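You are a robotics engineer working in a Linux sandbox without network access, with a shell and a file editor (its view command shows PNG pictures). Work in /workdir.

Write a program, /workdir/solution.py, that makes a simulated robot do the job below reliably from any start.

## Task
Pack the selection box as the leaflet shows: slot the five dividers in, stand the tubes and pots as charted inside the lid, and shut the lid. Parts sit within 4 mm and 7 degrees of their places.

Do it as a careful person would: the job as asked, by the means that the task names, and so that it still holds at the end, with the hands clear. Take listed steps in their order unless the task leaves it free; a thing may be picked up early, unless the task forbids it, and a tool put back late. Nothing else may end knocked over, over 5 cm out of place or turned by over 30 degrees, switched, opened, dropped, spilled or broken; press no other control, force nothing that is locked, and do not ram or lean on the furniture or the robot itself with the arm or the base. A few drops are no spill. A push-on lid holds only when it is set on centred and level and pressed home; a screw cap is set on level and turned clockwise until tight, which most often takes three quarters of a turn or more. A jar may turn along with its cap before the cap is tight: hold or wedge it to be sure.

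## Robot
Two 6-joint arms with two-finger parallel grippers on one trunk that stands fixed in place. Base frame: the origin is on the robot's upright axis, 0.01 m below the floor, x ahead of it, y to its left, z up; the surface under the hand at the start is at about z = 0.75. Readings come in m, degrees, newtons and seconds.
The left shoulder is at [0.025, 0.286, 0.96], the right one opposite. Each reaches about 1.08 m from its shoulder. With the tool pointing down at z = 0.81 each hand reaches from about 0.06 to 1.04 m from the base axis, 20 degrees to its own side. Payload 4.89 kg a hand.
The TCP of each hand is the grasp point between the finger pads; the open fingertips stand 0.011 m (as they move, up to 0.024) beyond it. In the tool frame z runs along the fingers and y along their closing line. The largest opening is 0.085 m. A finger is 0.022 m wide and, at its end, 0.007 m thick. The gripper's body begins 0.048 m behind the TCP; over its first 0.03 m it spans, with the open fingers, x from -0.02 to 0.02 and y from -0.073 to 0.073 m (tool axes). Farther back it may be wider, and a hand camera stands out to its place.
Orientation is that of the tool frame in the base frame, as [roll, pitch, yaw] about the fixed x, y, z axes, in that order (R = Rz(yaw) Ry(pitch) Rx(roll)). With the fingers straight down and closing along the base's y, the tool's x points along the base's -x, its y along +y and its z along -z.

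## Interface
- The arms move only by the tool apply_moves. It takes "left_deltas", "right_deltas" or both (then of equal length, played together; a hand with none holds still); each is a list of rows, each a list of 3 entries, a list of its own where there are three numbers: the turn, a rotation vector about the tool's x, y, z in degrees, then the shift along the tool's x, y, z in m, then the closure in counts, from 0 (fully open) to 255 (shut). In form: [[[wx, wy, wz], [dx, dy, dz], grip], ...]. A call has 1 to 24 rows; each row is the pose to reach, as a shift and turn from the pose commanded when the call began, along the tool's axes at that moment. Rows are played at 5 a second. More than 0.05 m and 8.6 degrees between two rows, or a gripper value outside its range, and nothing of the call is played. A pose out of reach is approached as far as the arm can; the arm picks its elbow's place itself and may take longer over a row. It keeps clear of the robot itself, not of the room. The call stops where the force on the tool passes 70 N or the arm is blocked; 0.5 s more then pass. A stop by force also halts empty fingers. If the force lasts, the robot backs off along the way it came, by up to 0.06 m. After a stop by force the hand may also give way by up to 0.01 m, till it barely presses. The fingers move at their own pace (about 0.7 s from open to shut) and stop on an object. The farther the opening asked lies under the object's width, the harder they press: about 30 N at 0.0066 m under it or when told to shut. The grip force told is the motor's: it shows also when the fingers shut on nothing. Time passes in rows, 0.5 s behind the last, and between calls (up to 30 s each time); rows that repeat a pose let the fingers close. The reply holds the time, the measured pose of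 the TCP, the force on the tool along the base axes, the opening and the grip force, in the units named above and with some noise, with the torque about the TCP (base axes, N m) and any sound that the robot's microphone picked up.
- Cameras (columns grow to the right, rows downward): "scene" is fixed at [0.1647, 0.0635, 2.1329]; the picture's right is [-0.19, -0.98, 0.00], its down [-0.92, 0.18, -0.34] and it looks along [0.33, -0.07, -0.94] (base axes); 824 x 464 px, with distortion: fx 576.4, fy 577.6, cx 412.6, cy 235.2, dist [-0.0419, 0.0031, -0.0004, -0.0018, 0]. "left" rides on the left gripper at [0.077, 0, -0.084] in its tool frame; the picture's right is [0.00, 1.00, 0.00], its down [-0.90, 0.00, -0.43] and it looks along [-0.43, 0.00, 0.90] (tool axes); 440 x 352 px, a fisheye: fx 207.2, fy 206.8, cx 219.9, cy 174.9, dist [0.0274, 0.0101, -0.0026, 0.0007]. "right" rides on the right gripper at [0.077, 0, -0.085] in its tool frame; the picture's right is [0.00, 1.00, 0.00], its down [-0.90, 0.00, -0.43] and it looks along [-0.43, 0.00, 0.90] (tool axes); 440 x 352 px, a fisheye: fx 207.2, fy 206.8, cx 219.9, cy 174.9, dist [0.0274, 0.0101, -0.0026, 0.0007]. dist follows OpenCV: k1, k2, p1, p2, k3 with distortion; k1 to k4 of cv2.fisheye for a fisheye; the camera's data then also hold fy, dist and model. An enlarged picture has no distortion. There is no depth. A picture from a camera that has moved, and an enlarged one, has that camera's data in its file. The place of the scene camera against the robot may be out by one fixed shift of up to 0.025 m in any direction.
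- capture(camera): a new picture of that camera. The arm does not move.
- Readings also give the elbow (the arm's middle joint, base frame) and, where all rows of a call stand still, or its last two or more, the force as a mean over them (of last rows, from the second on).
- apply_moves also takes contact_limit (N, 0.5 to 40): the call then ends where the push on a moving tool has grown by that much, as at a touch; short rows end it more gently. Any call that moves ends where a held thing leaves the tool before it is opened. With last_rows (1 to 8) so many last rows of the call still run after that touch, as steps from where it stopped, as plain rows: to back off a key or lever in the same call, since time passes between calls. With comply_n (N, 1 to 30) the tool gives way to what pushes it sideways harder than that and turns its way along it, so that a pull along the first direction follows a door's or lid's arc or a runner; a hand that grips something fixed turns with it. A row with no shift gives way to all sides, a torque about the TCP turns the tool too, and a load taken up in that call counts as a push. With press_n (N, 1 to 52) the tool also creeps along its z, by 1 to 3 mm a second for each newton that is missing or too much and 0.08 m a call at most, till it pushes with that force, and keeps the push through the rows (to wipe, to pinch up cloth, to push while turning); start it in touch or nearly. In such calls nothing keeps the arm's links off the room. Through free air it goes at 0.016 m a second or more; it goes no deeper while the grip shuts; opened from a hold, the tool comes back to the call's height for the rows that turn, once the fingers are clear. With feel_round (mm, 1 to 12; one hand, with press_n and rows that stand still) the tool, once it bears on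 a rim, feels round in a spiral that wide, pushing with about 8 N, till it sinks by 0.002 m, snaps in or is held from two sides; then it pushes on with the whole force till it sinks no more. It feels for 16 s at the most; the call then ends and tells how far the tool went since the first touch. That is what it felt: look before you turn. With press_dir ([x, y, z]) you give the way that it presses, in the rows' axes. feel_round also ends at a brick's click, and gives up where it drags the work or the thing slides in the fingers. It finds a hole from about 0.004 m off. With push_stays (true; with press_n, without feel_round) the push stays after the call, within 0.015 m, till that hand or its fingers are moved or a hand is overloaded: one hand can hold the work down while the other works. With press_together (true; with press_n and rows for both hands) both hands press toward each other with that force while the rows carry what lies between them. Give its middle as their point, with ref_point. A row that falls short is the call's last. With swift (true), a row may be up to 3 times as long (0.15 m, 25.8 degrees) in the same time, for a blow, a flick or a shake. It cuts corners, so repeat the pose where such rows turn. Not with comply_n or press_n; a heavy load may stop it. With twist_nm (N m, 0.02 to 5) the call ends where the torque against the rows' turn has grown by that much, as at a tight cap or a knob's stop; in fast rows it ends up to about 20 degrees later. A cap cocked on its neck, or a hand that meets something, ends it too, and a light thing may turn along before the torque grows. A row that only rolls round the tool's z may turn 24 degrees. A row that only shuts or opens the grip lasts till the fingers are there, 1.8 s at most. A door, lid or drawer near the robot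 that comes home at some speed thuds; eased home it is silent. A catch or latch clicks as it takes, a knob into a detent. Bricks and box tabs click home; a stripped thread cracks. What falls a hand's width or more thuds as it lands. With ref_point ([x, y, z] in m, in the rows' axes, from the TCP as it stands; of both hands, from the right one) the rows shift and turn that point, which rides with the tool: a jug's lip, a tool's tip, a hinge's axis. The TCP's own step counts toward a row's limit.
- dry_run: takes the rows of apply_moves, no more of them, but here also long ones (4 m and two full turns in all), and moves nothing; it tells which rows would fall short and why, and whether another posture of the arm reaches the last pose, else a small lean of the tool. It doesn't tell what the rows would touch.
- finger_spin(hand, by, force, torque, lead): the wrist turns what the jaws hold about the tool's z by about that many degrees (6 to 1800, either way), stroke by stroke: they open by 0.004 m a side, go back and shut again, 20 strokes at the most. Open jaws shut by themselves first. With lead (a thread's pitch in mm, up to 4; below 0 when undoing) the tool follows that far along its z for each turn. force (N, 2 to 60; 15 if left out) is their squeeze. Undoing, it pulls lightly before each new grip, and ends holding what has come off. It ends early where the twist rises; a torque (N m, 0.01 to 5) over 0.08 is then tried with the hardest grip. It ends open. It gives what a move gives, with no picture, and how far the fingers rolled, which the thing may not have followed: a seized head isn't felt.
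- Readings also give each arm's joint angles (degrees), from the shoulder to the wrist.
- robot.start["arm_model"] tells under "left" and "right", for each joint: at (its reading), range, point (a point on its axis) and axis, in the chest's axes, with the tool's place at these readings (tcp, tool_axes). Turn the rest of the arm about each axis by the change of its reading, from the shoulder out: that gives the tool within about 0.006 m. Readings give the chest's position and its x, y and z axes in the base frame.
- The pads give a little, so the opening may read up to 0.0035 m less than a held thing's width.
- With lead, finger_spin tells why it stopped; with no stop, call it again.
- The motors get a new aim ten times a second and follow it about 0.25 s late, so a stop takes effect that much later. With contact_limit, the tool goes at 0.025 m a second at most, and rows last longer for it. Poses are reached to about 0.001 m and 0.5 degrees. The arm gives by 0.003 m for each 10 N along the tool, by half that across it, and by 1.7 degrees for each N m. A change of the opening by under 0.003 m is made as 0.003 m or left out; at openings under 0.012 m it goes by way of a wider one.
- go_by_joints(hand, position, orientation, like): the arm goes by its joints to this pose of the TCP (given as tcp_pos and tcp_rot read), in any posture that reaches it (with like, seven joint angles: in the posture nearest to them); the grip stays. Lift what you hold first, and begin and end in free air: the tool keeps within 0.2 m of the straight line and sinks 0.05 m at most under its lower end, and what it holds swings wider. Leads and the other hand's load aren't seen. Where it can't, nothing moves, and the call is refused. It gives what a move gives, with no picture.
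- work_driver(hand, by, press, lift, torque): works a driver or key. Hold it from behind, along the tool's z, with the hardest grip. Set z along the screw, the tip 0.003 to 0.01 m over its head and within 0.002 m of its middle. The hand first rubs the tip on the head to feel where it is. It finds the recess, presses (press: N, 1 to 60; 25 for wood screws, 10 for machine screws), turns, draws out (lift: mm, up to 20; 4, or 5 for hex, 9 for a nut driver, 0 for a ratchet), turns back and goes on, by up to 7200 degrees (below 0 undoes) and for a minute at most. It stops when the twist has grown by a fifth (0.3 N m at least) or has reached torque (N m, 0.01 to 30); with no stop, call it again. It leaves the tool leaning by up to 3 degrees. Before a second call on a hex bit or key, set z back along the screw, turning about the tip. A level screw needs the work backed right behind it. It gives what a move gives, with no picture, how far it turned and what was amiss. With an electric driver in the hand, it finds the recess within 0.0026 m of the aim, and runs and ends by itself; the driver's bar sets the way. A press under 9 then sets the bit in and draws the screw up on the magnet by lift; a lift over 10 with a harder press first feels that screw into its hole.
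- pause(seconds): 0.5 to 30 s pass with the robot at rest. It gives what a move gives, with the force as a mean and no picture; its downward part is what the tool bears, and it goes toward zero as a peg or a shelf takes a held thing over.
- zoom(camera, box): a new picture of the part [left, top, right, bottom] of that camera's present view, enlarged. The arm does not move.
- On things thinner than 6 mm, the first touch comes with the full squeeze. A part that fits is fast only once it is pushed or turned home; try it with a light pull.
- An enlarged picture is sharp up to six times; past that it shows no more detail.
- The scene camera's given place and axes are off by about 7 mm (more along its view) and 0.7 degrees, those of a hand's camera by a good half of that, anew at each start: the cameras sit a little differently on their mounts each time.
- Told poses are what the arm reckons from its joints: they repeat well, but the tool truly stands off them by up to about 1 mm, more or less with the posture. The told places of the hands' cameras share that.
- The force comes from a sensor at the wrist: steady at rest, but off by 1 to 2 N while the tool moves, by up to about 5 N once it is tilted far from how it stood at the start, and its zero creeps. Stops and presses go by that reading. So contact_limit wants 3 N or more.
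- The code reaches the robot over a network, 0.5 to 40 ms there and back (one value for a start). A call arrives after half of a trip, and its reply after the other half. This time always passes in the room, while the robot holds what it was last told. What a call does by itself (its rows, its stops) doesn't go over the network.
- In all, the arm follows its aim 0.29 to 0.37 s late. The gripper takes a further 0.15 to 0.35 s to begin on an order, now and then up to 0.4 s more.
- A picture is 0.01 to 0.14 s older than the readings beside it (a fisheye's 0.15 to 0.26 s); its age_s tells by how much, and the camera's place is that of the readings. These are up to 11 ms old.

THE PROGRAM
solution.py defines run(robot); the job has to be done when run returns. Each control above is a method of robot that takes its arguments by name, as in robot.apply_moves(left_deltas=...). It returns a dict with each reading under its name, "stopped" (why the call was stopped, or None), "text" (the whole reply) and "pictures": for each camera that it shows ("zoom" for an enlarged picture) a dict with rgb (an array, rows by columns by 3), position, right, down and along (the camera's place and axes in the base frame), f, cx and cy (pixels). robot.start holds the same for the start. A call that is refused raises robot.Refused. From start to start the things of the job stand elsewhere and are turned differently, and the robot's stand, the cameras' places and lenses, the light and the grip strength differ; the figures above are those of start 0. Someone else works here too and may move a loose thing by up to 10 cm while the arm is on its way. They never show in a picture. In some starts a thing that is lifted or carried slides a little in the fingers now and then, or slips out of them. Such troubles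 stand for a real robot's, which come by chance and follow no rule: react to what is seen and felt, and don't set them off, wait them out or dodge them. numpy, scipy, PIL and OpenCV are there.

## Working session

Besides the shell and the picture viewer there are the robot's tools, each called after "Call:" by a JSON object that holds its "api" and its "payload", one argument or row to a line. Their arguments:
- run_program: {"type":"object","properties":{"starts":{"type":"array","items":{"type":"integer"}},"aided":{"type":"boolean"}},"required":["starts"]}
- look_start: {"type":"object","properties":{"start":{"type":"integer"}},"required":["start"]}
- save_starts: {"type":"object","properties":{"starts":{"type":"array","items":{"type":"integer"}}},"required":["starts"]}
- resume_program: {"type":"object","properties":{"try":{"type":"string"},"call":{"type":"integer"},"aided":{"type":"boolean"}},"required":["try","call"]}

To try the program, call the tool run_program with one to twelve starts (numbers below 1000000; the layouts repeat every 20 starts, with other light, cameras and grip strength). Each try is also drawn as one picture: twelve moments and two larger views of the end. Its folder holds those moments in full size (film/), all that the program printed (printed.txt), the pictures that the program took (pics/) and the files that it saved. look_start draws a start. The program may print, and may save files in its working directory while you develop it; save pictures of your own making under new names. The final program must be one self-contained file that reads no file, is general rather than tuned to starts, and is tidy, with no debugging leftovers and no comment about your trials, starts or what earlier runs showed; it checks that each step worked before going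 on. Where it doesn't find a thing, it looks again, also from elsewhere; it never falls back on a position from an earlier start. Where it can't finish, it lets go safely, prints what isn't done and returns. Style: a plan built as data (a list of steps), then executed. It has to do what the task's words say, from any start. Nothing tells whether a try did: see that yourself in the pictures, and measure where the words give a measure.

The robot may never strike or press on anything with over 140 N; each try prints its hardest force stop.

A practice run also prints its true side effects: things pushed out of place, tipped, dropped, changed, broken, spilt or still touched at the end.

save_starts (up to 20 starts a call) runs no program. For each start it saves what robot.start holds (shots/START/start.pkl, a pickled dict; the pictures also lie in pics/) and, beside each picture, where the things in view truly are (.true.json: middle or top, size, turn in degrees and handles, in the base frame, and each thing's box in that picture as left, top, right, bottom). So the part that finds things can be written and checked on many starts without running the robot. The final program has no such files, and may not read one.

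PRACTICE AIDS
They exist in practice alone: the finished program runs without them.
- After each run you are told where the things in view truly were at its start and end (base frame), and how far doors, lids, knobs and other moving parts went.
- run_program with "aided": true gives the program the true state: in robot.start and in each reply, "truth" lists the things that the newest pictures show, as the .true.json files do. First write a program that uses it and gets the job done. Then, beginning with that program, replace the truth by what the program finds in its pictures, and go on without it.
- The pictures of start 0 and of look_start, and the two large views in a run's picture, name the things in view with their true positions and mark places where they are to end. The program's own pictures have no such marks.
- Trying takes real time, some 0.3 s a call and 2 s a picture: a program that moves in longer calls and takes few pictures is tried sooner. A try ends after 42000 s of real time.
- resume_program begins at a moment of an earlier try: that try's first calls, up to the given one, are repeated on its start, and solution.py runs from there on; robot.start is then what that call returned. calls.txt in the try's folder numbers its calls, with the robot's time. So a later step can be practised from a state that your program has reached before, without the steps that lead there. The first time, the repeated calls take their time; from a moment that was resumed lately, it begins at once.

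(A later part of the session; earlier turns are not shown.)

```bash
cd /workdir && ls && wc -l src/* && cat build.sh && cat dev/ed.py && cat src/10_geometry.py src/30_arm.py
```

```text
__pycache__
build.sh
dev
last.sh
mont.py
ms.py
pics
runs
shots
solution.py
src
start0
tr.py
truth.py
   172 src/10_geometry.py
   327 src/20_vision.py
   192 src/30_arm.py
   199 src/40_parts.py
   205 src/50_bench.py
   267 src/60_survey.py
   628 src/70_pack.py
  1990 total
#!/bin/bash
cd /workdir
if [ "$1" = final ]; then cat src/*.py | grep -v '^ *dbg(' > solution.py
else cat src/*.py $1 dev/rec.py > solution.py; fi
cat src/*.py > dev/sol.py; echo '
def true_off(*a): return None
def dbg(*a):
    with np.printoptions(precision=4, suppress=True, linewidth=200): print(*[("%.4g" % x) if isinstance(x, float) else x for x in a])' >> dev/sol.py
python3 -m py_compile solution.py
def sub(p,old,new,upto=None):
    p='/workdir/src/'+p+'.py'; s=open(p).read()
    assert s.count(old)==1,(s.count(old),old)
    if upto: i=s.index(old); old=s[i:s.index(upto,i+1)]
    open(p,'w').write(s.replace(old,new))
G,V,A,P,B,S,K='10_geometry 20_vision 30_arm 40_parts 50_bench 60_survey 70_pack'.split()
"""Packs the selection box: dividers in, tubes and pots as charted, lid shut.

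Lengths are in metres and angles in degrees. Poses are 4 x 4 matrices in the base frame.
"""
import itertools
import math
from dataclasses import dataclass, replace
from typing import Callable

import cv2
import numpy as np
from scipy.optimize import least_squares
from scipy.spatial.distance import cdist
from scipy.spatial.transform import Rotation

# The box's frame: origin under its middle, x along it, y toward the hinge.
BOX_X, BOX_Y, BOX_TOP, BOX_FLOOR, WALL = 0.1188, 0.0486, 0.0316, 0.004, 0.0028
PITCH, RIB = 0.0468, 0.005
LID_DEPTH, LID_OPEN = 0.0215, 112.5
# A divider's frame: origin in the middle of its lower edge, x along it, z up.
LONG_HALF, SHORT_HALF, DIVIDER_HEIGHT, CARD = 0.1153, 0.0451, 0.028, 0.0027
# The holder's frame: origin under its middle, y toward the long divider.
HOLDER_HALF, HOLDER_TOP, HOLDER_BLOCKS = 0.0798, 0.0076, (0.06, 0.028, 0.028, 0.028, 0.028)
LONG_SEAT, SHORT_SEAT_Y, SHORT_SEATS_X = 0.0615, -0.0304, (-0.0612, -0.0204, 0.0204, 0.0612)
# The leaflet's frame: origin in the middle of its foot, x toward its back.
LEAFLET_HALF, LEAFLET_LENGTH, LEAFLET_LEAN = 0.212, 0.307, 29.0
# The arms.
SHOULDER, UPPER_ARM, FOREARM = (0.06, 0.42, 0.96), 0.425, 0.392
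WRIST_ASIDE, WRIST_LINK, TOOL_LENGTH, LINK_RADIUS = 0.134, 0.1, 0.242, 0.052
MAX_SPAN, MAX_ROLL, FULL_OPEN = 0.8125, 170.0, 0.085
NOMINAL_TABLE = 0.745
CLUTTER = 0.1       # how high other people's things may stand; the arms' links keep above it
TRAVEL_HEIGHTS = (0.11, 0.13, 0.16, 0.19, 0.22, 0.26, 0.31, 0.36)
WORK_X, WORK_Y = (0.3, 1.25), (-0.65, 0.75)
UP = np.array([0.0, 0.0, 1.0])


class Trouble(Exception):
    """A step did not go as it should."""


# ---------------------------------------------------------------- geometry

def frame(rotation=np.eye(3), origin=(0, 0, 0)):
    pose = np.eye(4)
    pose[:3, :3], pose[:3, 3] = rotation, origin
    return pose


def shift(x=0.0, y=0.0, z=0.0):
    return frame(origin=(x, y, z))


def turn(axis, degrees):
    i, j = {"x": (1, 2), "y": (2, 0), "z": (0, 1)}[axis]
    c, s = math.cos(math.radians(degrees)), math.sin(math.radians(degrees))
    pose = np.eye(4)
    pose[i, i], pose[i, j], pose[j, i], pose[j, j] = c, -s, s, c
    return pose


def nudge(six):
    """The pose of a shift and a rotation vector."""
    return frame(cv2.Rodrigues(np.radians(six[3:]))[0], six[:3])


def inverse(pose):
    return frame(pose[:3, :3].T, -pose[:3, :3].T @ pose[:3, 3])


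def apply(pose, points):
    return np.asarray(points, float) @ pose[:3, :3].T + pose[:3, 3]


def norm(vectors):
    return np.linalg.norm(vectors, axis=-1)


def unit(vectors):
    return vectors / np.maximum(norm(vectors), 1e-12)[..., None]


def wrap(degrees):
    return (degrees + 180) % 360 - 180


def yaw_of(pose):
    return math.degrees(math.atan2(pose[1, 0], pose[0, 0]))


def distance(a, b):
    return float(norm(a[:3, 3] - b[:3, 3]))


def angle(a, b):
    return math.degrees(math.acos(np.clip((np.sum(a[:3, :3] * b[:3, :3]) - 1) / 2, -1, 1)))


def slope(vector):
    """The angle between a unit vector and straight up."""
    return math.degrees(math.acos(np.clip(vector[2], -1, 1)))


def pointing(heading, tilt=0.0):
    """Fingers down, the camera looking toward the heading; a tilt swings the fingers that way."""
    return turn("z", heading) @ turn("y", 180 - tilt)


def lattice(xs, ys, zs):
    return np.array(list(itertools.product(xs, ys, zs)), float)


def circle(radius, z, count=48):
    t = np.linspace(0, 2 * math.pi, count, endpoint=False)
    return np.c_[radius * np.cos(t), radius * np.sin(t), np.full(count, z)]


def balls(points, radius):
    return np.c_[points, np.full(len(points), radius)]


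def moved_balls(pose, some):
    return np.c_[apply(pose, some[:, :3]), some[:, 3]]


class Solid:
    """A cuboid between two corners, its upright edges rounded: an obstacle to hands and sight."""

    def __init__(self, pose, low, high, rounding=0.0):
        low, high = np.array(low, float), np.array(high, float)
        self.to_local = inverse(pose @ shift(*(low + high) / 2))
        self.half, self.rounding = abs(high - low) / 2, rounding

    def gap(self, points):
        q = abs(apply(self.to_local, points)) - self.half
        x, y, z = q[..., 0] + self.rounding, q[..., 1] + self.rounding, q[..., 2]
        side = np.hypot(np.maximum(x, 0), np.maximum(y, 0)) + np.minimum(np.maximum(x, y), 0)
        side -= self.rounding
        return np.hypot(np.maximum(side, 0), np.maximum(z, 0)) + np.minimum(np.maximum(side, z), 0)

    def entry(self, eye, rays):
        """How far along each unit ray from the eye the solid begins (inf where the ray misses)."""
        start, rays = apply(self.to_local, eye), rays @ self.to_local[:3, :3].T + 1e-9
        a, b = (-self.half - 0.001 - start) / rays, (self.half + 0.001 - start) / rays
        enter, leave = np.minimum(a, b).max(-1), np.maximum(a, b).min(-1)
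        return np.where((enter < leave) & (leave > 0), enter, np.inf)

    def hides(self, eye, points):
        return self.entry(eye, unit(points - eye)) < norm(points - eye) - 0.004


class Cluster:
    """An obstacle made of balls."""

    def __init__(self, some):
        self.balls = some

    def gap(self, points):
        gaps = cdist(points.reshape(-1, 3), self.balls[:, :3]) - self.balls[:, 3]
        return gaps.min(1).reshape(points.shape[:-1])


def least_gaps(poses, body, solids):
    """For each pose of a body of balls, its least gap to the solids."""
    poses = np.asarray(poses)
    centres = body[:, :3] @ np.swapaxes(poses[..., :3, :3], -1, -2) + poses[..., None, :3, 3]
    reach = (norm(body[:, :3]) + body[:, 3]).max() + 0.05
    gaps = np.full(poses.shape[:-2], 0.05)
    for solid in solids:
        near = solid.gap(poses[..., :3, 3]) < reach
        gaps[near] = np.minimum(gaps[near], (solid.gap(centres[near]) - body[:, 3]).min(-1))
    return gaps


# ---------------------------------------------------------------- arms

def fingertip(opening):
    """How far the fingertips stand beyond the TCP."""
    return math.sqrt(0.05715 ** 2 - (opening / 2 - 0.005) ** 2) - 0.0332


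def hand_balls(opening, camera):
    """The gripper and its camera as balls (x, y, z, radius) in the tool's frame."""
    tip, y = fingertip(opening), opening / 2
    knuckle, elbow = (y + 0.026, tip - 0.051), (0.057 + 0.11 * opening, -0.066 - 0.28 * opening)
    finger = np.vstack([
        balls(lattice((-0.0075, -0.0025, 0.0025, 0.0075), [y + 0.0035],
                      tip - np.array([0.0035, 0.01, 0.017, 0.024, 0.031])), 0.0035),
        balls(lattice((-0.004, 0.004), [y + 0.0082], tip - np.array([0.012, 0.02, 0.028, 0.036])), 0.005),
        balls(lattice((-0.007, 0.007), (y + 0.008, y + 0.017), [tip - 0.047]), 0.0075),
        balls([(x, *p) for x in (-0.006, 0.006) for p in np.linspace(knuckle, elbow, 5)], 0.008),
        balls([(x, *p) for x in (-0.0115, 0.0115)
               for p in np.linspace((y + 0.008, tip - 0.045), (0.013, -0.082), 5)[1:]], 0.0075),
        balls([(0, 0.012, -0.066), (0, 0.033, -0.085)], 0.015),
        balls([(-0.045, 0.008, -0.098), (-0.045, 0.008, -0.115)], 0.012)])
    return np.vstack([finger, finger * [1, -1, 1, 1], balls(circle(0.028, -0.114, 10), 0.011),
                      balls(lattice([0], [0], (-0.145, -0.175, -0.205)), 0.042),
                      balls([camera + (0.005, 0, -0.019)], 0.022)])


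def grip_counts(opening):
    widths, counts = (0, 0.0185, 0.0312, 0.0484, 0.0653, FULL_OPEN), (255, 200, 160, 110, 60, 0)
    return int(round(np.interp(opening, widths, counts)))


class Arm:
    """One arm with its gripper and camera."""

    def __init__(self, robot, name):
        self.robot, self.name, self.side = robot, name, 1 if name == "left" else -1
        self.shoulder = np.array(SHOULDER) * (1, self.side, 1)
        self.reading = robot.start
        self.aim, self.opening = self.pose, FULL_OPEN
        self.load, self.grasp = None, None      # the part in the fingers, and how it is held
        picture = robot.start["pictures"][name]
        self.gains, self.mount = white_gains(picture["rgb"]), np.eye(4)
        self.lens = View(picture, self.gains)
        self.told_camera = inverse(self.pose) @ self.lens.pose

    @property
    def pose(self):
        rotation = Rotation.from_euler("xyz", self.reading[self.name + "_tcp_rot"], degrees=True)
        return frame(rotation.as_matrix(), self.reading[self.name + "_tcp_pos"])

    @property
    def width(self):
        return self.reading[self.name + "_gripper_width"]

    @property
    def load_pose(self):
        return self.pose @ inverse(self.grasp.tool)

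    @property
    def camera(self):
        return self.told_camera @ self.mount

    def body(self, opening=None):
        """The balls of the hand as it is now with its load, or of the empty hand at an opening."""
        hand = hand_balls(min(self.width, FULL_OPEN) if opening is None else opening, self.camera[:3, 3])
        if opening is None and self.load:
            return np.vstack([moved_balls(inverse(self.grasp.tool), self.load.balls), hand])
        return hand

    def posture(self, poses, utmost=False):
        """For each tool pose: the shoulder-to-wrist span (inf out of easy, or utmost, reach), the hand's
        heading counted on through the wrist's roll, and the balls of the wrist and forearm."""
        poses = np.asarray(poses)
        x, z = poses[:, :3, 0], poses[:, :3, 2]
        wrist = poses[:, :3, 3] - TOOL_LENGTH * z - self.shoulder
        bearing = (np.arctan2(wrist[:, 1], wrist[:, 0])
                   + self.side * np.arcsin(np.minimum(WRIST_ASIDE / norm(wrist[:, :2]), 1)))
        ahead = np.c_[np.cos(bearing), np.sin(bearing), 0 * bearing]
        aside = np.cross(UP, ahead)
        link = unit(np.cross(z, aside))
        knee = wrist - WRIST_LINK * link
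        end = knee + self.side * WRIST_ASIDE * aside
        span = norm(end)
        roll = np.degrees(np.arctan2((np.cross(link, x) * z).sum(1), -(link * x).sum(1)))
        along = (span ** 2 + UPPER_ARM ** 2 - FOREARM ** 2) / (2 * span)
        rise = np.sqrt(np.maximum(UPPER_ARM ** 2 - along ** 2, 0))
        elbow = unit(end) * along[:, None] + np.cross(unit(end), aside) * rise[:, None]
        centres = [wrist, wrist - 0.05 * link, knee - 0.008 * link, (knee + end) / 2,
                   end + self.side * 0.01 * aside] + [end + k * (elbow - end) for k in (0.15, 0.3, 0.45, 0.6)]
        ok = ((span < MAX_SPAN + 0.0025 * utmost) & (abs(roll) < MAX_ROLL + 4 * utmost)
              & ((end * ahead).sum(1) > 0.17 - 0.01 * utmost) & (abs((z * aside).sum(1)) < 0.9 + 0.02 * utmost))
        return np.where(ok, span, np.inf), np.degrees(bearing) + roll, np.stack(centres, 1) + self.shoulder

    def obstacle(self):
        """The hand and forearm as they stand now."""
        links = balls(self.posture([self.pose])[2][0], LINK_RADIUS)
        return Cluster(np.vstack([moved_balls(self.pose, self.body()), links]))

    def between(self, start, end, parts):
        """Poses on the straight way from start to end, turning the way that the wrist can."""
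        swings, headings = [], []
        for pose in (start, end):
            axis = np.cross((0, 0, -1), pose[:3, 2])
            swings.append(unit(axis) * math.degrees(math.atan2(norm(axis), -pose[2, 2])))
            headings.append(yaw_of(nudge(np.r_[0, 0, 0, -swings[-1]]) @ pose) + 180)
        wound = np.diff(self.posture([start, end])[1])[0]
        sweep = wound + wrap(headings[1] - headings[0] - wound)
        first, last = np.r_[start[:3, 3], swings[0]], np.r_[end[:3, 3], swings[1]]
        return [nudge(first + k * (last - first)) @ pointing(headings[0] + k * sweep) for k in parts]

    def leg(self, start, end, stride):
        """The rows from start to end, easing in and out."""
        probe = self.between(start, end, np.linspace(0, 1, 9))
        turning = 8 * max(angle(a, b) for a, b in zip(probe, probe[1:]))
        count = math.ceil(max(distance(start, end) / stride, turning / 8, 0.01))
        paces = np.convolve(np.ones(count), np.ones(3 if stride > 0.01 else 1))
        return self.between(start, end, np.cumsum(paces) / paces.sum())

    def play(self, poses, **options):
        """Plays poses as rows; returns why it stopped, or None."""
        for chunk in np.array_split(np.array(poses), math.ceil(len(poses) / 21)):
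            steps = inverse(self.aim) @ chunk
            turns = Rotation.from_matrix(steps[:, :3, :3]).as_rotvec(degrees=True)
            rows = [[w.tolist(), step[:3, 3].tolist(), grip_counts(self.opening)]
                    for w, step in zip(turns, steps)]
            self.reading = self.robot.apply_moves(**{self.name + "_deltas": rows}, **options)
            stopped = self.reading["stopped"]
            self.aim = self.pose if stopped else chunk[-1]
            if self.load and self.width < self.grasp.width - 0.0015:
                part, self.load = self.load, None
                part.lose(self.pose @ inverse(self.grasp.tool))
                raise Trouble(f"the {part.name} slipped out of the fingers")
            if stopped:
                return stopped
        return None

    def move(self, *goals, stride=0.04):
        """Goes through the goals in free air."""
        rows = [row for a, b in zip((self.aim,) + goals, goals) for row in self.leg(a, b, stride)]
        stopped = self.play(rows)
        if stopped:
            raise Trouble(stopped)

    def feel(self, goal, limit, stride=0.003):
        """Goes slowly toward the goal; returns whether something stopped the hand."""
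        return bool(self.play(self.leg(self.aim, goal, stride), contact_limit=limit))

    def grip(self, opening):
        """Moves the fingers, and waits till they are there or something holds them still."""
        self.opening, last = opening, np.inf
        for _ in range(4):
            self.play([self.aim] * 2)
            if abs(self.width - opening) < 0.002 or abs(self.width - last) < 0.0004:
                break
            last = self.width

    def seize(self, part, grasp):
        """Shuts the fingers on the part; returns whether they hold something of its width."""
        self.grip(max(0.0, grasp.width - grasp.squeeze))
        if grasp.askew:
            self.move(shift(z=0.01) @ self.aim, stride=0.005)
        if self.width > max(0.001, grasp.width - 0.003) and self.width < grasp.width + 0.0025:
            self.load, self.grasp, part.packed = part, replace(grasp, width=self.width), False
        return self.load is part

    def let_go(self):
        self.load = None
        self.grip(self.grasp.release)

    def settle(self):
        """Lets the hand come to rest in free air."""
        self.reading = self.robot.pause(seconds=0.5)
        self.aim = self.pose

    def picture(self, points=None, of_load=False):
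        """A picture from the hand at rest: enlarged to show the points, or else the whole view."""
        self.settle()
        if points is None:
            picture = self.robot.capture(camera=self.name)["pictures"][self.name]
        else:
            local = apply(inverse(self.pose @ self.camera), points)
            flat = np.clip(local[:, :2] / np.maximum(local[:, 2:], 1e-3), -1.0, 1.0)
            middle, half = (flat.min(0) + flat.max(0)) / 2, max(np.ptp(flat, axis=0).max() / 2, 0.18)
            middle = np.clip(middle, half - 1.0, 1.0 - half)
            uv = self.lens.pixels(lattice(*[(m - half, m + half) for m in middle], [1]))
            box = [uv[:2, 0].mean(), uv[::2, 1].mean(), uv[2:, 0].mean(), uv[1::2, 1].mean()]
            reply = self.robot.zoom(camera=self.name, box=[int(round(side)) for side in box])
            picture = reply["pictures"]["zoom"]
        screen = self.body(self.width if of_load else None)
        return View(picture, self.gains, self.mount, moved_balls(self.pose, screen[:-1]))
```

```bash
cd /workdir && cat src/40_parts.py src/50_bench.py
```

```text
# ---------------------------------------------------------------- parts

@dataclass
class Grasp:
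    tool: np.ndarray        # the tool's pose in the part's frame
    width: float
    openings: tuple         # to come down with, the roomiest first
    release: float
    cost: float = 0.0
    squeeze: float = 0.008
    graze: float = 0.0      # how early the fingertips may meet what the part lies on
    askew: float = 0.0      # how far the part leans between the fingers till they shut and right it

    def before_shutting(self):
        pivot = shift(z=fingertip(self.width) - 0.0065)
        return replace(self, tool=self.tool @ pivot @ turn("x", self.askew) @ inverse(pivot))


def pinch(x, z, tilt, width):
    """The tool's pose in a part's frame with the fingertips' lowest corner at height z."""
    drop = 0.0075 * abs(math.sin(math.radians(tilt))) + 0.0035 * (1 - math.cos(math.radians(tilt)))
    return shift(x, 0, z + drop) @ pointing(0, tilt) @ shift(z=-fingertip(width))


class Part:
    """Something to be packed. Its pose is None as long as it is not known."""
    pose, last_seen, place, packed, height = None, None, None, False, 0.0

    def lose(self, pose):
        self.pose, self.last_seen, self.packed = None, pose[:3, 3].copy(), False

    @property
    def fallen(self):
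        return self.pose is not None and slope(self.pose[:3, 2]) > 10

    @property
    def middle(self):
        return shift(z=self.height / 2)


class Divider(Part):
    height, yaws, colour_test = DIVIDER_HEIGHT, (0, 180), staticmethod(is_card)

    def __init__(self, name, half):
        self.name, self.half = name, half
        faces = (-CARD / 2, CARD / 2)
        corners = np.vstack([lattice((-half, half), faces, (0.004, self.height)),
                             lattice((0.002 - half, half - 0.002), faces, [0])])
        self.shapes = [Shape(corners, (is_pale, is_card))]
        along = np.linspace(0.002 - half, half - 0.002, 15 + int(100 * half))
        self.balls = balls(lattice(along, [0], (0.002, self.height - 0.002)), 0.0015)
        step = 2 * half / len(along)
        self.skin = np.array(
            [(x, y, z, 0, np.sign(y) * step * 0.007, 0) for x in along for y in faces
             for z in (0.0015, 0.009, 0.019, 0.0265)]
            + [(x, 0, z, 0, 0, way * step * CARD) for x in along for z, way in ((0, -1), (self.height, 1))])
        if half == LONG_HALF:
            self.notches = lattice(PITCH * np.arange(-1.5, 2), [0], np.arange(0.018, 0.027, 0.001))
        else:
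            self.notches = lattice([0], [0], np.arange(0.002, 0.011, 0.001))

    def solid(self):
        return Solid(self.pose, (-self.half, -CARD / 2, 0), (self.half, CARD / 2, self.height))

    def flipped(self, pose):
        return pose @ self.middle @ turn("x", 180) @ inverse(self.middle)

    def grasps(self):
        """By its faces from above, beside the notches, best with one end under the camera."""
        offsets = (0, -0.045) if self.half == LONG_HALF else (-0.021, 0.021)
        return [Grasp(pinch(x, 0.013, tilt, CARD), CARD, (0.022,), 0.013, 30 * abs(self.half + x - 0.07))
                for x in offsets for tilt in (0, 7, -7, 14, -14, 22, -22, 30, -30)]

    def odd_grasps(self):
        """By its faces from any side, or lightly by its long edges: for one that has fallen."""
        end = self.half - 0.015
        offsets = np.linspace(-end, end, 7 if self.half == LONG_HALF else 5)
        faces = [pinch(x, 0.015, tilt, CARD) for x in offsets for tilt in (0, 30, -30, 55, -55)]
        faces += [self.middle @ turn("y", 90) @ pinch(0, end, tilt, CARD) for tilt in (0, 20, -20)]
        grasps = [Grasp(tool, CARD, (0.022, 0.013), 0.022) for tool in faces]
        grasps += [Grasp(pinch(x, 0.015, tilt, CARD), CARD, (0.022,), 0.022, abs(lean) / 10, askew=lean)
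                   for x in offsets for tilt in (0, 20, -20) for lean in (20, -20, 42, -42)]
        for roll, x, tilt in itertools.product((0, 20, -20), offsets, (0, 20, -20, 40, -40)):
            width, depth = abs(turn("z", roll)[:2, :2]) @ (self.height, CARD)
            tool = self.middle @ turn("x", 90 + roll) @ pinch(x, -0.0027 - depth / 2, tilt, width)
            grasps.append(Grasp(tool, width, (0.042, 0.035), 0.038, 0.5 + abs(roll) / 10, 0.0045, 0.0055))
        return [replace(grasp, tool=flip @ grasp.tool)
                for grasp in grasps for flip in (np.eye(4), self.flipped(turn("z", 180)))]

    def attitudes(self):
        """The ways to leave it on the bench, the better kind first: flat, or about to fall flat."""
        flat = [shift(z=CARD / 2) @ turn("x", 90) @ inverse(self.middle)]
        leaning = [shift(z=0.0125) @ turn("x", roll) @ inverse(self.middle) for roll in (35, 145)]
        return [[turn("z", yaw) @ pose for yaw in range(0, 360, 45) for pose in flat + leaning]]

    def confirm(self, views, pose, screens):
        """Its pose as its edges and notches show it, near the one given; or None."""
        fit = max((fit_outline(views, self.shapes, guess, (0.002,) * 3 + (4,) * 3, 0.003, screens, guess @ self.middle)
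                   for guess in (pose, self.flipped(pose))), key=lambda one: self.notched(views, one.pose))
        dbg('confirm', fit.share, fit.count)
        return fit.pose if fit.share > 0.4 else None

    def notched(self, views, pose):
        """How clearly the views show notches where the pose has them."""
        def contrast(view, x):
            left, middle, right = (view.colours(apply(pose @ shift(x + aside), self.notches))[0]
                                   for aside in (-0.007, 0, 0.007))
            return np.minimum(norm(middle - left), norm(middle - right)).mean()
        return sum(max(contrast(view, x) for x in np.linspace(-0.0024, 0.0024, 7))
                   * abs(unit(view.eye - pose[:3, 3]) @ pose[:3, 1]) for view in views)


class Sweet(Part):
    """A tube or a pot; its frame's origin is in the middle of its foot."""
    yaws = range(0, 360, 15)

    def __init__(self, kind, colour):
        self.name, self.kind, self.colour_test = f"{colour} {kind}", kind, IS_COLOUR[colour]
        self.radius, self.height = r, h = (0.0145, 0.044) if kind == "tube" else (0.0163, 0.0426)
        cap = [circle(r, h - 0.0075), circle(r - 0.0002, h - 0.0005), circle(r - 0.0007, h)]
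        tests = (self.colour_test,)
        if kind == "tube":
            body = Solid(np.eye(4), (-r, -r, 0), (r, r, h + 0.0007))
            self.shapes = [Shape(np.vstack(cap + [circle(0.0125, 0.004)]), tests, (0, 0.035)),
                           Shape(circle(0.009, h), (is_pale,), screen=body)]
            bands = [(0.0125, z, 0.0078, 0) for z in (0.007, 0.015, 0.023, 0.031)] + [(0.012, h, 0, 0.0055)]
        else:
            self.shapes = [Shape(np.vstack(cap + [circle(0.0135, 0)]), tests, (0.0015, 0.034))]
            bands = [(0.0133 + 0.07 * z, z, 0.006, 0) for z in (0.002, 0.0095, 0.028, 0.033)]
            bands += [(0.0125, h, 0, 0.008), (0.004, h, 0, 0.008), (0.01, 0, 0, -0.009)]
        bands += [(r, h - 0.006, 0.004, 0), (r, h - 0.0015, 0.004, 0)]
        self.skin = np.vstack([np.c_[circle(radius, z, 16), circle(wall, top, 16) * radius * math.pi / 8]
                               for radius, z, wall, top in bands])
        self.balls = np.vstack([balls(circle(r - 0.003, z, 8), 0.003) for z in (0.003, h / 2, h - 0.003)])

    def solid(self):
        r = self.radius
        return Solid(self.pose, (-r, -r, 0), (r, r, self.height), r)

    def grasp(self, tool, width, cost=0.0):
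        return Grasp(tool, width, (width + 0.026, width + 0.012, width + 0.006), width + 0.006, cost)

    def grasps(self):
        """By its cap, so that in the box the fingers stay over the dividers."""
        width = 2 * self.radius
        return [self.grasp(pinch(0.003 * np.sign(tilt), DIVIDER_HEIGHT + 0.003, tilt, width), width)
                for tilt in (0, 8, -8, 16, -16, 24, -24)]

    def odd_grasps(self):
        """Aslant by its cap or its body, or by its ends: for one that lies, or stands far off."""
        def across(z, tilt, width, turned=0):
            axes = shift(z=z) @ turn("x", turned) @ pointing(0, tilt)
            return axes @ shift(z=0.004 - fingertip(width)), width
        by_cap = itertools.product((24, 32, 39, 46, 53, 60, 75, 90), (1, -1))
        by_foot = itertools.product((0.003, 0.016), (100, 120, 135, 150), (1, -1))
        return ([self.grasp(*across(0.033, side * tilt, 2 * self.radius)) for tilt, side in by_cap]
                + [self.grasp(*across(z, side * tilt, self.radius + 0.0135), 1) for z, tilt, side in by_foot]
                + [self.grasp(*across(self.height / 2, 0, self.height, turned), 1) for turned in (90, -90)])

    def attitudes(self):
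        """The ways to leave it on the bench, the better kind first: standing, or lying."""
        lying = shift(z=self.radius) @ turn("y", 90) @ inverse(self.middle)
        return [[np.eye(4)], [turn("z", yaw) @ lying for yaw in range(0, 360, 90)]]

    def confirm(self, views, pose, screens):
        """The pose if the cap's edge shows there; or None."""
        fit = fit_outline(views, self.shapes[:1], pose, (0.001,) * 3 + (0,) * 3, 0.002, screens)
        dbg('confirm', fit.share, fit.count)
        return pose if fit.share > 0.25 else None


def cap_candidates(view, height):
    """Places at which the view shows something like a cap: (kind, colour, point)."""
    step = 0.0015
    coarse = bench_grid(height, 0.02).reshape(-1, 3)
    shown = coarse[view.frames(coarse)]
    if len(shown) < 2:
        return
    low, high = shown.min(0) - 0.03, shown.max(0) + 0.03
    grid = bench_grid(height, step, (low[0], high[0]), (low[1], high[1]))
    colours = view.colours(grid)
    radii = norm(bench_grid(0, 1, (-17, 18), (-17, 18))) * step

    def fill(mask, inner, outer):
        ring = (radii >= inner) & (radii <= outer)
        return cv2.filter2D(mask.astype(np.float32), -1, ring / ring.sum())

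    pale = fill(is_pale(colours), 0, 0.006)
    for colour, test in IS_COLOUR.items():
        mask = test(colours)
        spill = fill(mask, 0.019, 0.025)
        for kind, score, least in (("pot", fill(mask, 0, 0.0145), 0.88),
                                   ("tube", np.minimum(fill(mask, 0.0102, 0.0135), pale), 0.65)):
            count, labels = cv2.connectedComponents(((score > least) & (spill < 0.5)).astype(np.uint8))
            for label in range(1, count):
                blob = labels == label
                yield kind, colour, grid[blob][(score - spill)[blob].argmax()]


# ---------------------------------------------------------------- the bench and ways across it

class Bench:
    """What is known of the things on the bench, and how the arms get about between them."""

    def __init__(self, robot):
        self.arms = [Arm(robot, "left"), Arm(robot, "right")]
        self.table, self.box, self.holder, self.leaflet = NOMINAL_TABLE, None, None, None
        self.lid_angle = LID_OPEN
        self.dividers = [Divider("long divider", LONG_HALF)]
        self.dividers += [Divider("short divider", SHORT_HALF) for _ in SHORT_SEATS_X]
        self.sweets = {(kind, colour): Sweet(kind, colour) for kind in ("tube", "pot") for colour in IS_COLOUR}
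        self.parts = self.dividers + list(self.sweets.values())

    def set_box(self, pose):
        for part in self.parts:
            if part.packed:
                part.pose = pose @ inverse(self.box) @ part.pose
        self.box = pose

    def lid(self, opened):
        """The lid's frame: origin on the hinge, the free edge toward -y, the top toward z."""
        return self.box @ shift(0, BOX_Y, BOX_TOP) @ turn("x", -opened)

    def lid_solid(self, opened):
        return Solid(self.lid(opened), (-BOX_X, -2 * BOX_Y, 0), (BOX_X, 0, LID_DEPTH))

    def seats(self):
        """Where the dividers stand in the holder, the long one first."""
        return [self.holder @ shift(0, LONG_SEAT, HOLDER_TOP)] + [
            self.holder @ shift(x, SHORT_SEAT_Y, HOLDER_TOP) @ turn("z", 90) for x in SHORT_SEATS_X]

    def over_box(self, point):
        return bool((abs(apply(inverse(self.box), point)[:2]) < (BOX_X + 0.005, BOX_Y + 0.005)).all())

    def ground(self, point):
        """The height of what a thing at that point would stand on."""
        for pose, halves, height in ((self.box, (BOX_X, BOX_Y), BOX_FLOOR), (self.holder, HOLDER_HALF, HOLDER_TOP)):
            if pose is not None and (abs(apply(inverse(pose), point)[:2]) < halves).all():
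                return self.table + height
        return self.table

    def holding(self, part):
        return next((arm for arm in self.arms if arm.load is part), None)

    def solids(self, *without):
        """All obstacles but the named fixtures and the given parts."""
        found = {"table": [Solid(np.eye(4), (-1, -2, 0), (2, 2, self.table))]}
        if self.box is None:
            found["unknown"] = [Solid(np.eye(4), (WORK_X[0], -2, 0), (2, 2, self.table + 0.27))]
        else:
            found["lid"] = [self.lid_solid(self.lid_angle)]
            found["box"] = [Solid(self.box @ turn("z", yaw), low, (BOX_X, BOX_Y, BOX_TOP)) for yaw in (0, 180)
                            for low in ((BOX_X - WALL - RIB, -BOX_Y, 0), (-BOX_X, BOX_Y - WALL - RIB, 0))]
            found["box"].append(Solid(self.box, (-BOX_X, -BOX_Y, 0), (BOX_X, BOX_Y, BOX_FLOOR)))
        if self.holder is not None:
            found["holder"] = [Solid(self.holder, (-HOLDER_HALF, -HOLDER_HALF, 0),
                                     (HOLDER_HALF, HOLDER_HALF, HOLDER_TOP))]
            found["holder"] += [Solid(seat @ shift(x * side), (-0.011, -0.0085, 0), (0.011, 0.0085, 0.01))
                                for seat, x in zip(self.seats(), HOLDER_BLOCKS) for side in (-1, 1)]
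        if self.leaflet is not None:
            found["leaflet"] = [Solid(self.leaflet @ turn("y", LEAFLET_LEAN), (0, -LEAFLET_HALF, 0),
                                      (0.15, LEAFLET_HALF, LEAFLET_LENGTH))]
        for part in self.parts:
            if part.pose is not None and not self.holding(part):
                found[part] = [part.solid()]
        return [solid for key, some in found.items() if key not in without for solid in some]

    def screens(self, *without):
        return self.solids("unknown", "table", "holder", *without)

    def link_gaps(self, arm, poses, solids):
        links = arm.posture(poses)[2]
        return np.min([solid.gap(links) for solid in solids], (0, 2)) - LINK_RADIUS

    def gaps(self, arm, poses, body, solids):
        """For each tool pose, the least gap from the hand and arm to an obstacle."""
        clutter = Solid(np.eye(4), (-1, -2, 0), (2, 2, self.table + CLUTTER))
        return np.minimum(least_gaps(poses, body, solids), self.link_gaps(arm, poses, solids + [clutter]))

    def clearance(self, arm, poses, body, solids):
        """The same gaps, with -1 for poses that are out of reach."""
        poses = np.asarray(poses)
        gaps, reached = np.full(len(poses), -1.0), np.isfinite(arm.posture(poses)[0])
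        gaps[reached] = self.gaps(arm, poses[reached], body, solids)
        return gaps

    def raised(self, arm, pose, height):
        """The pose lifted to a height over the bench, drawn in as far as the reach needs."""
        inward = unit((arm.shoulder - pose[:3, 3]) * (1, 1, 0))
        up = max(0.0, self.table + height - pose[2, 3]) * UP
        options = [shift(*up + inward * pull) @ pose for pull in np.arange(0, 0.25, 0.015)]
        return options[int(np.argmax(arm.posture(options, True)[0] < MAX_SPAN - 0.006))]

    def climb(self, arm, pose, body, solids):
        """Short steps up from a tight spot, shifting and tilting the hand as room and reach need."""
        steps = np.array(list(itertools.product(*[(0, -0.01, 0.01)] * 2, (0.02, 0.005), *[(0, -5, 5)] * 2, [0])))
        gains = steps[:, 2] - 0.2 * norm(steps[:, :2]) - 0.0004 * norm(steps[:, 3:])
        changes, way = np.array([nudge(step) for step in steps]), []
        while pose[2, 3] < self.table + TRAVEL_HEIGHTS[-1]:
            options = shift(*pose[:3, 3]) @ changes @ frame(pose[:3, :3])
            room = np.minimum(self.gaps(arm, options, body, solids), 0.028)
            strain = np.clip(arm.posture(options, True)[0] - (MAX_SPAN - 0.012), 0, 1)
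            pose = options[np.argmax(gains + 4 * room - 2 * strain)]
            way.append(pose)
        return way

    def routes(self, arm, goal, body, solids):
        """Lists of poses by which to get to the goal, the simplest first."""
        yield []
        for height in TRAVEL_HEIGHTS:
            yield [self.raised(arm, pose, height) for pose in (arm.aim, goal)]
        climbs = [[pose] + self.climb(arm, pose, body, solids) for pose in (arm.aim, goal)]
        for detour, height in itertools.product((False, True), TRAVEL_HEIGHTS):
            up, down = (way[:1] + [pose for pose in way if pose[2, 3] < self.table + height] for way in climbs)
            middle = (0.55, 0.2 * arm.side, self.table + height)
            yield up + [frame(way[-1][:3, :3], middle) for way in (up, down) if detour] + down[::-1]

    def way_to(self, arm, goal):
        """The stops of the lowest clear way for the hand to the goal, or None."""
        body = arm.body() if arm.load else np.vstack([arm.body(), arm.body(arm.opening)])
        solids, start = self.solids() + [self.other(arm).obstacle()], arm.aim
        end_gaps = self.gaps(arm, [start, goal], body, solids)
        best = (-np.inf, None)
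        for vias in self.routes(arm, goal, body, solids):
            stops = [start] + vias + [goal]
            stops = [b for a, b in zip(stops, stops[1:]) if distance(a, b) > 1e-4 or angle(a, b) > 0.02]
            if not stops:
                return []
            rows = np.array([row for a, b in zip([start] + stops, stops) for row in arm.leg(a, b, 0.015)])
            if not np.isfinite(arm.posture(rows, True)[0][3:]).all():
                continue
            wanted = np.min([np.minimum(0.024, gap + 0.15 * norm(rows[:, :3, 3] - end[:3, 3])) - 0.002
                             for gap, end in zip(end_gaps, (start, goal))], 0)
            gaps = self.gaps(arm, rows, body, solids)
            slack = (gaps - wanted).min()
            if slack > best[0] and (gaps >= np.minimum(wanted, 0.003)).all():
                best = (slack, stops)
            if slack >= 0:
                break
        return best[1]

    def travel(self, arm, goal):
        way = self.way_to(arm, goal)
        if way is None:
            raise Trouble(f"no clear way for the {arm.name} hand")
        if way:
            arm.move(*way)

    def park(self, arm):
        rest = shift(0.33, 0.64 * arm.side, NOMINAL_TABLE + 0.34) @ pointing(30 * arm.side)
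        if distance(arm.aim, rest) > 0.02:
            self.travel(arm, rest)

    def go(self, arm, goal):
        """Takes the hand to the goal, with the other arm out of the way."""
        self.park(self.other(arm))
        self.travel(arm, goal)

    def come_near(self, arm, goal):
        """Takes the hand to the goal unless it is close to it already."""
        if distance(arm.aim, goal) > 0.01 or angle(arm.aim, goal) > 5:
            self.go(arm, goal)
            arm.settle()

    def other(self, arm):
        return self.arms[1 - self.arms.index(arm)]

    def viewpoints(self, arm, points, ranges, screens):
        """Clear poses from which to look at the points: (tool pose, slant of the view, which show)."""
        middle, options = (points.min(0) + points.max(0)) / 2, []
        for heading, tilt, slant, far in itertools.product(range(0, 360, 30), (-25, 0, 18, 35), (8, 22), ranges):
            sight = apply(turn("y", -slant), (0, 0, far)) + arm.camera[:3, 3]
            options.append((shift(*middle) @ pointing(heading, tilt) @ shift(*-sight), abs(tilt + slant)))
        body, poses = arm.body(), [pose for pose, _ in options]
        clear = self.clearance(arm, poses, body, self.solids()) > 0.04
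        clear &= arm.posture(poses)[0] < MAX_SPAN - 0.008
        for pose, slant in itertools.compress(options, clear):
            arm.lens.pose, arm.lens.screen = pose @ arm.camera, moved_balls(pose, body[:-1])
            yield pose, slant, arm.lens.sees(points, screens)

    def look_at(self, points, ranges, screens=None, arms=None, weights=None, slant=0, unlike=(), over=0.0):
        """Brings the best placed camera to where it sees most of the points, from another side
        than the views 'unlike' and with the hand at least 'over' the bench; returns the arm and its view."""
        weights = np.ones(len(points)) if weights is None else weights
        middle, choices = points.mean(0), []
        for arm in arms or self.arms:
            for pose, view_slant, seen in self.viewpoints(arm, points, ranges, screens or self.screens()):
                if pose[2, 3] < self.table + over:
                    continue
                side = unit((pose @ arm.camera)[:3, 3] - middle)
                apart = min([norm(side - unit(view.eye - middle)) for view in unlike] + [0.8])
                choices.append((10 * (1 - weights[seen].sum() / weights.sum()) + abs(view_slant - slant) / 40
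                                - 6 * apart + distance(arm.aim, pose) + angle(arm.aim, pose) / 200, arm, pose))
        if not choices:
            raise Trouble("no camera can be brought there")
        _, arm, pose = min(choices, key=lambda choice: choice[0])
        self.go(arm, pose)
        return arm, arm.picture(surround(points, 0.025))


def surround(points, margin):
    return (np.asarray(points)[:, None] + circle(margin, 0, 8)).reshape(-1, 3)
```

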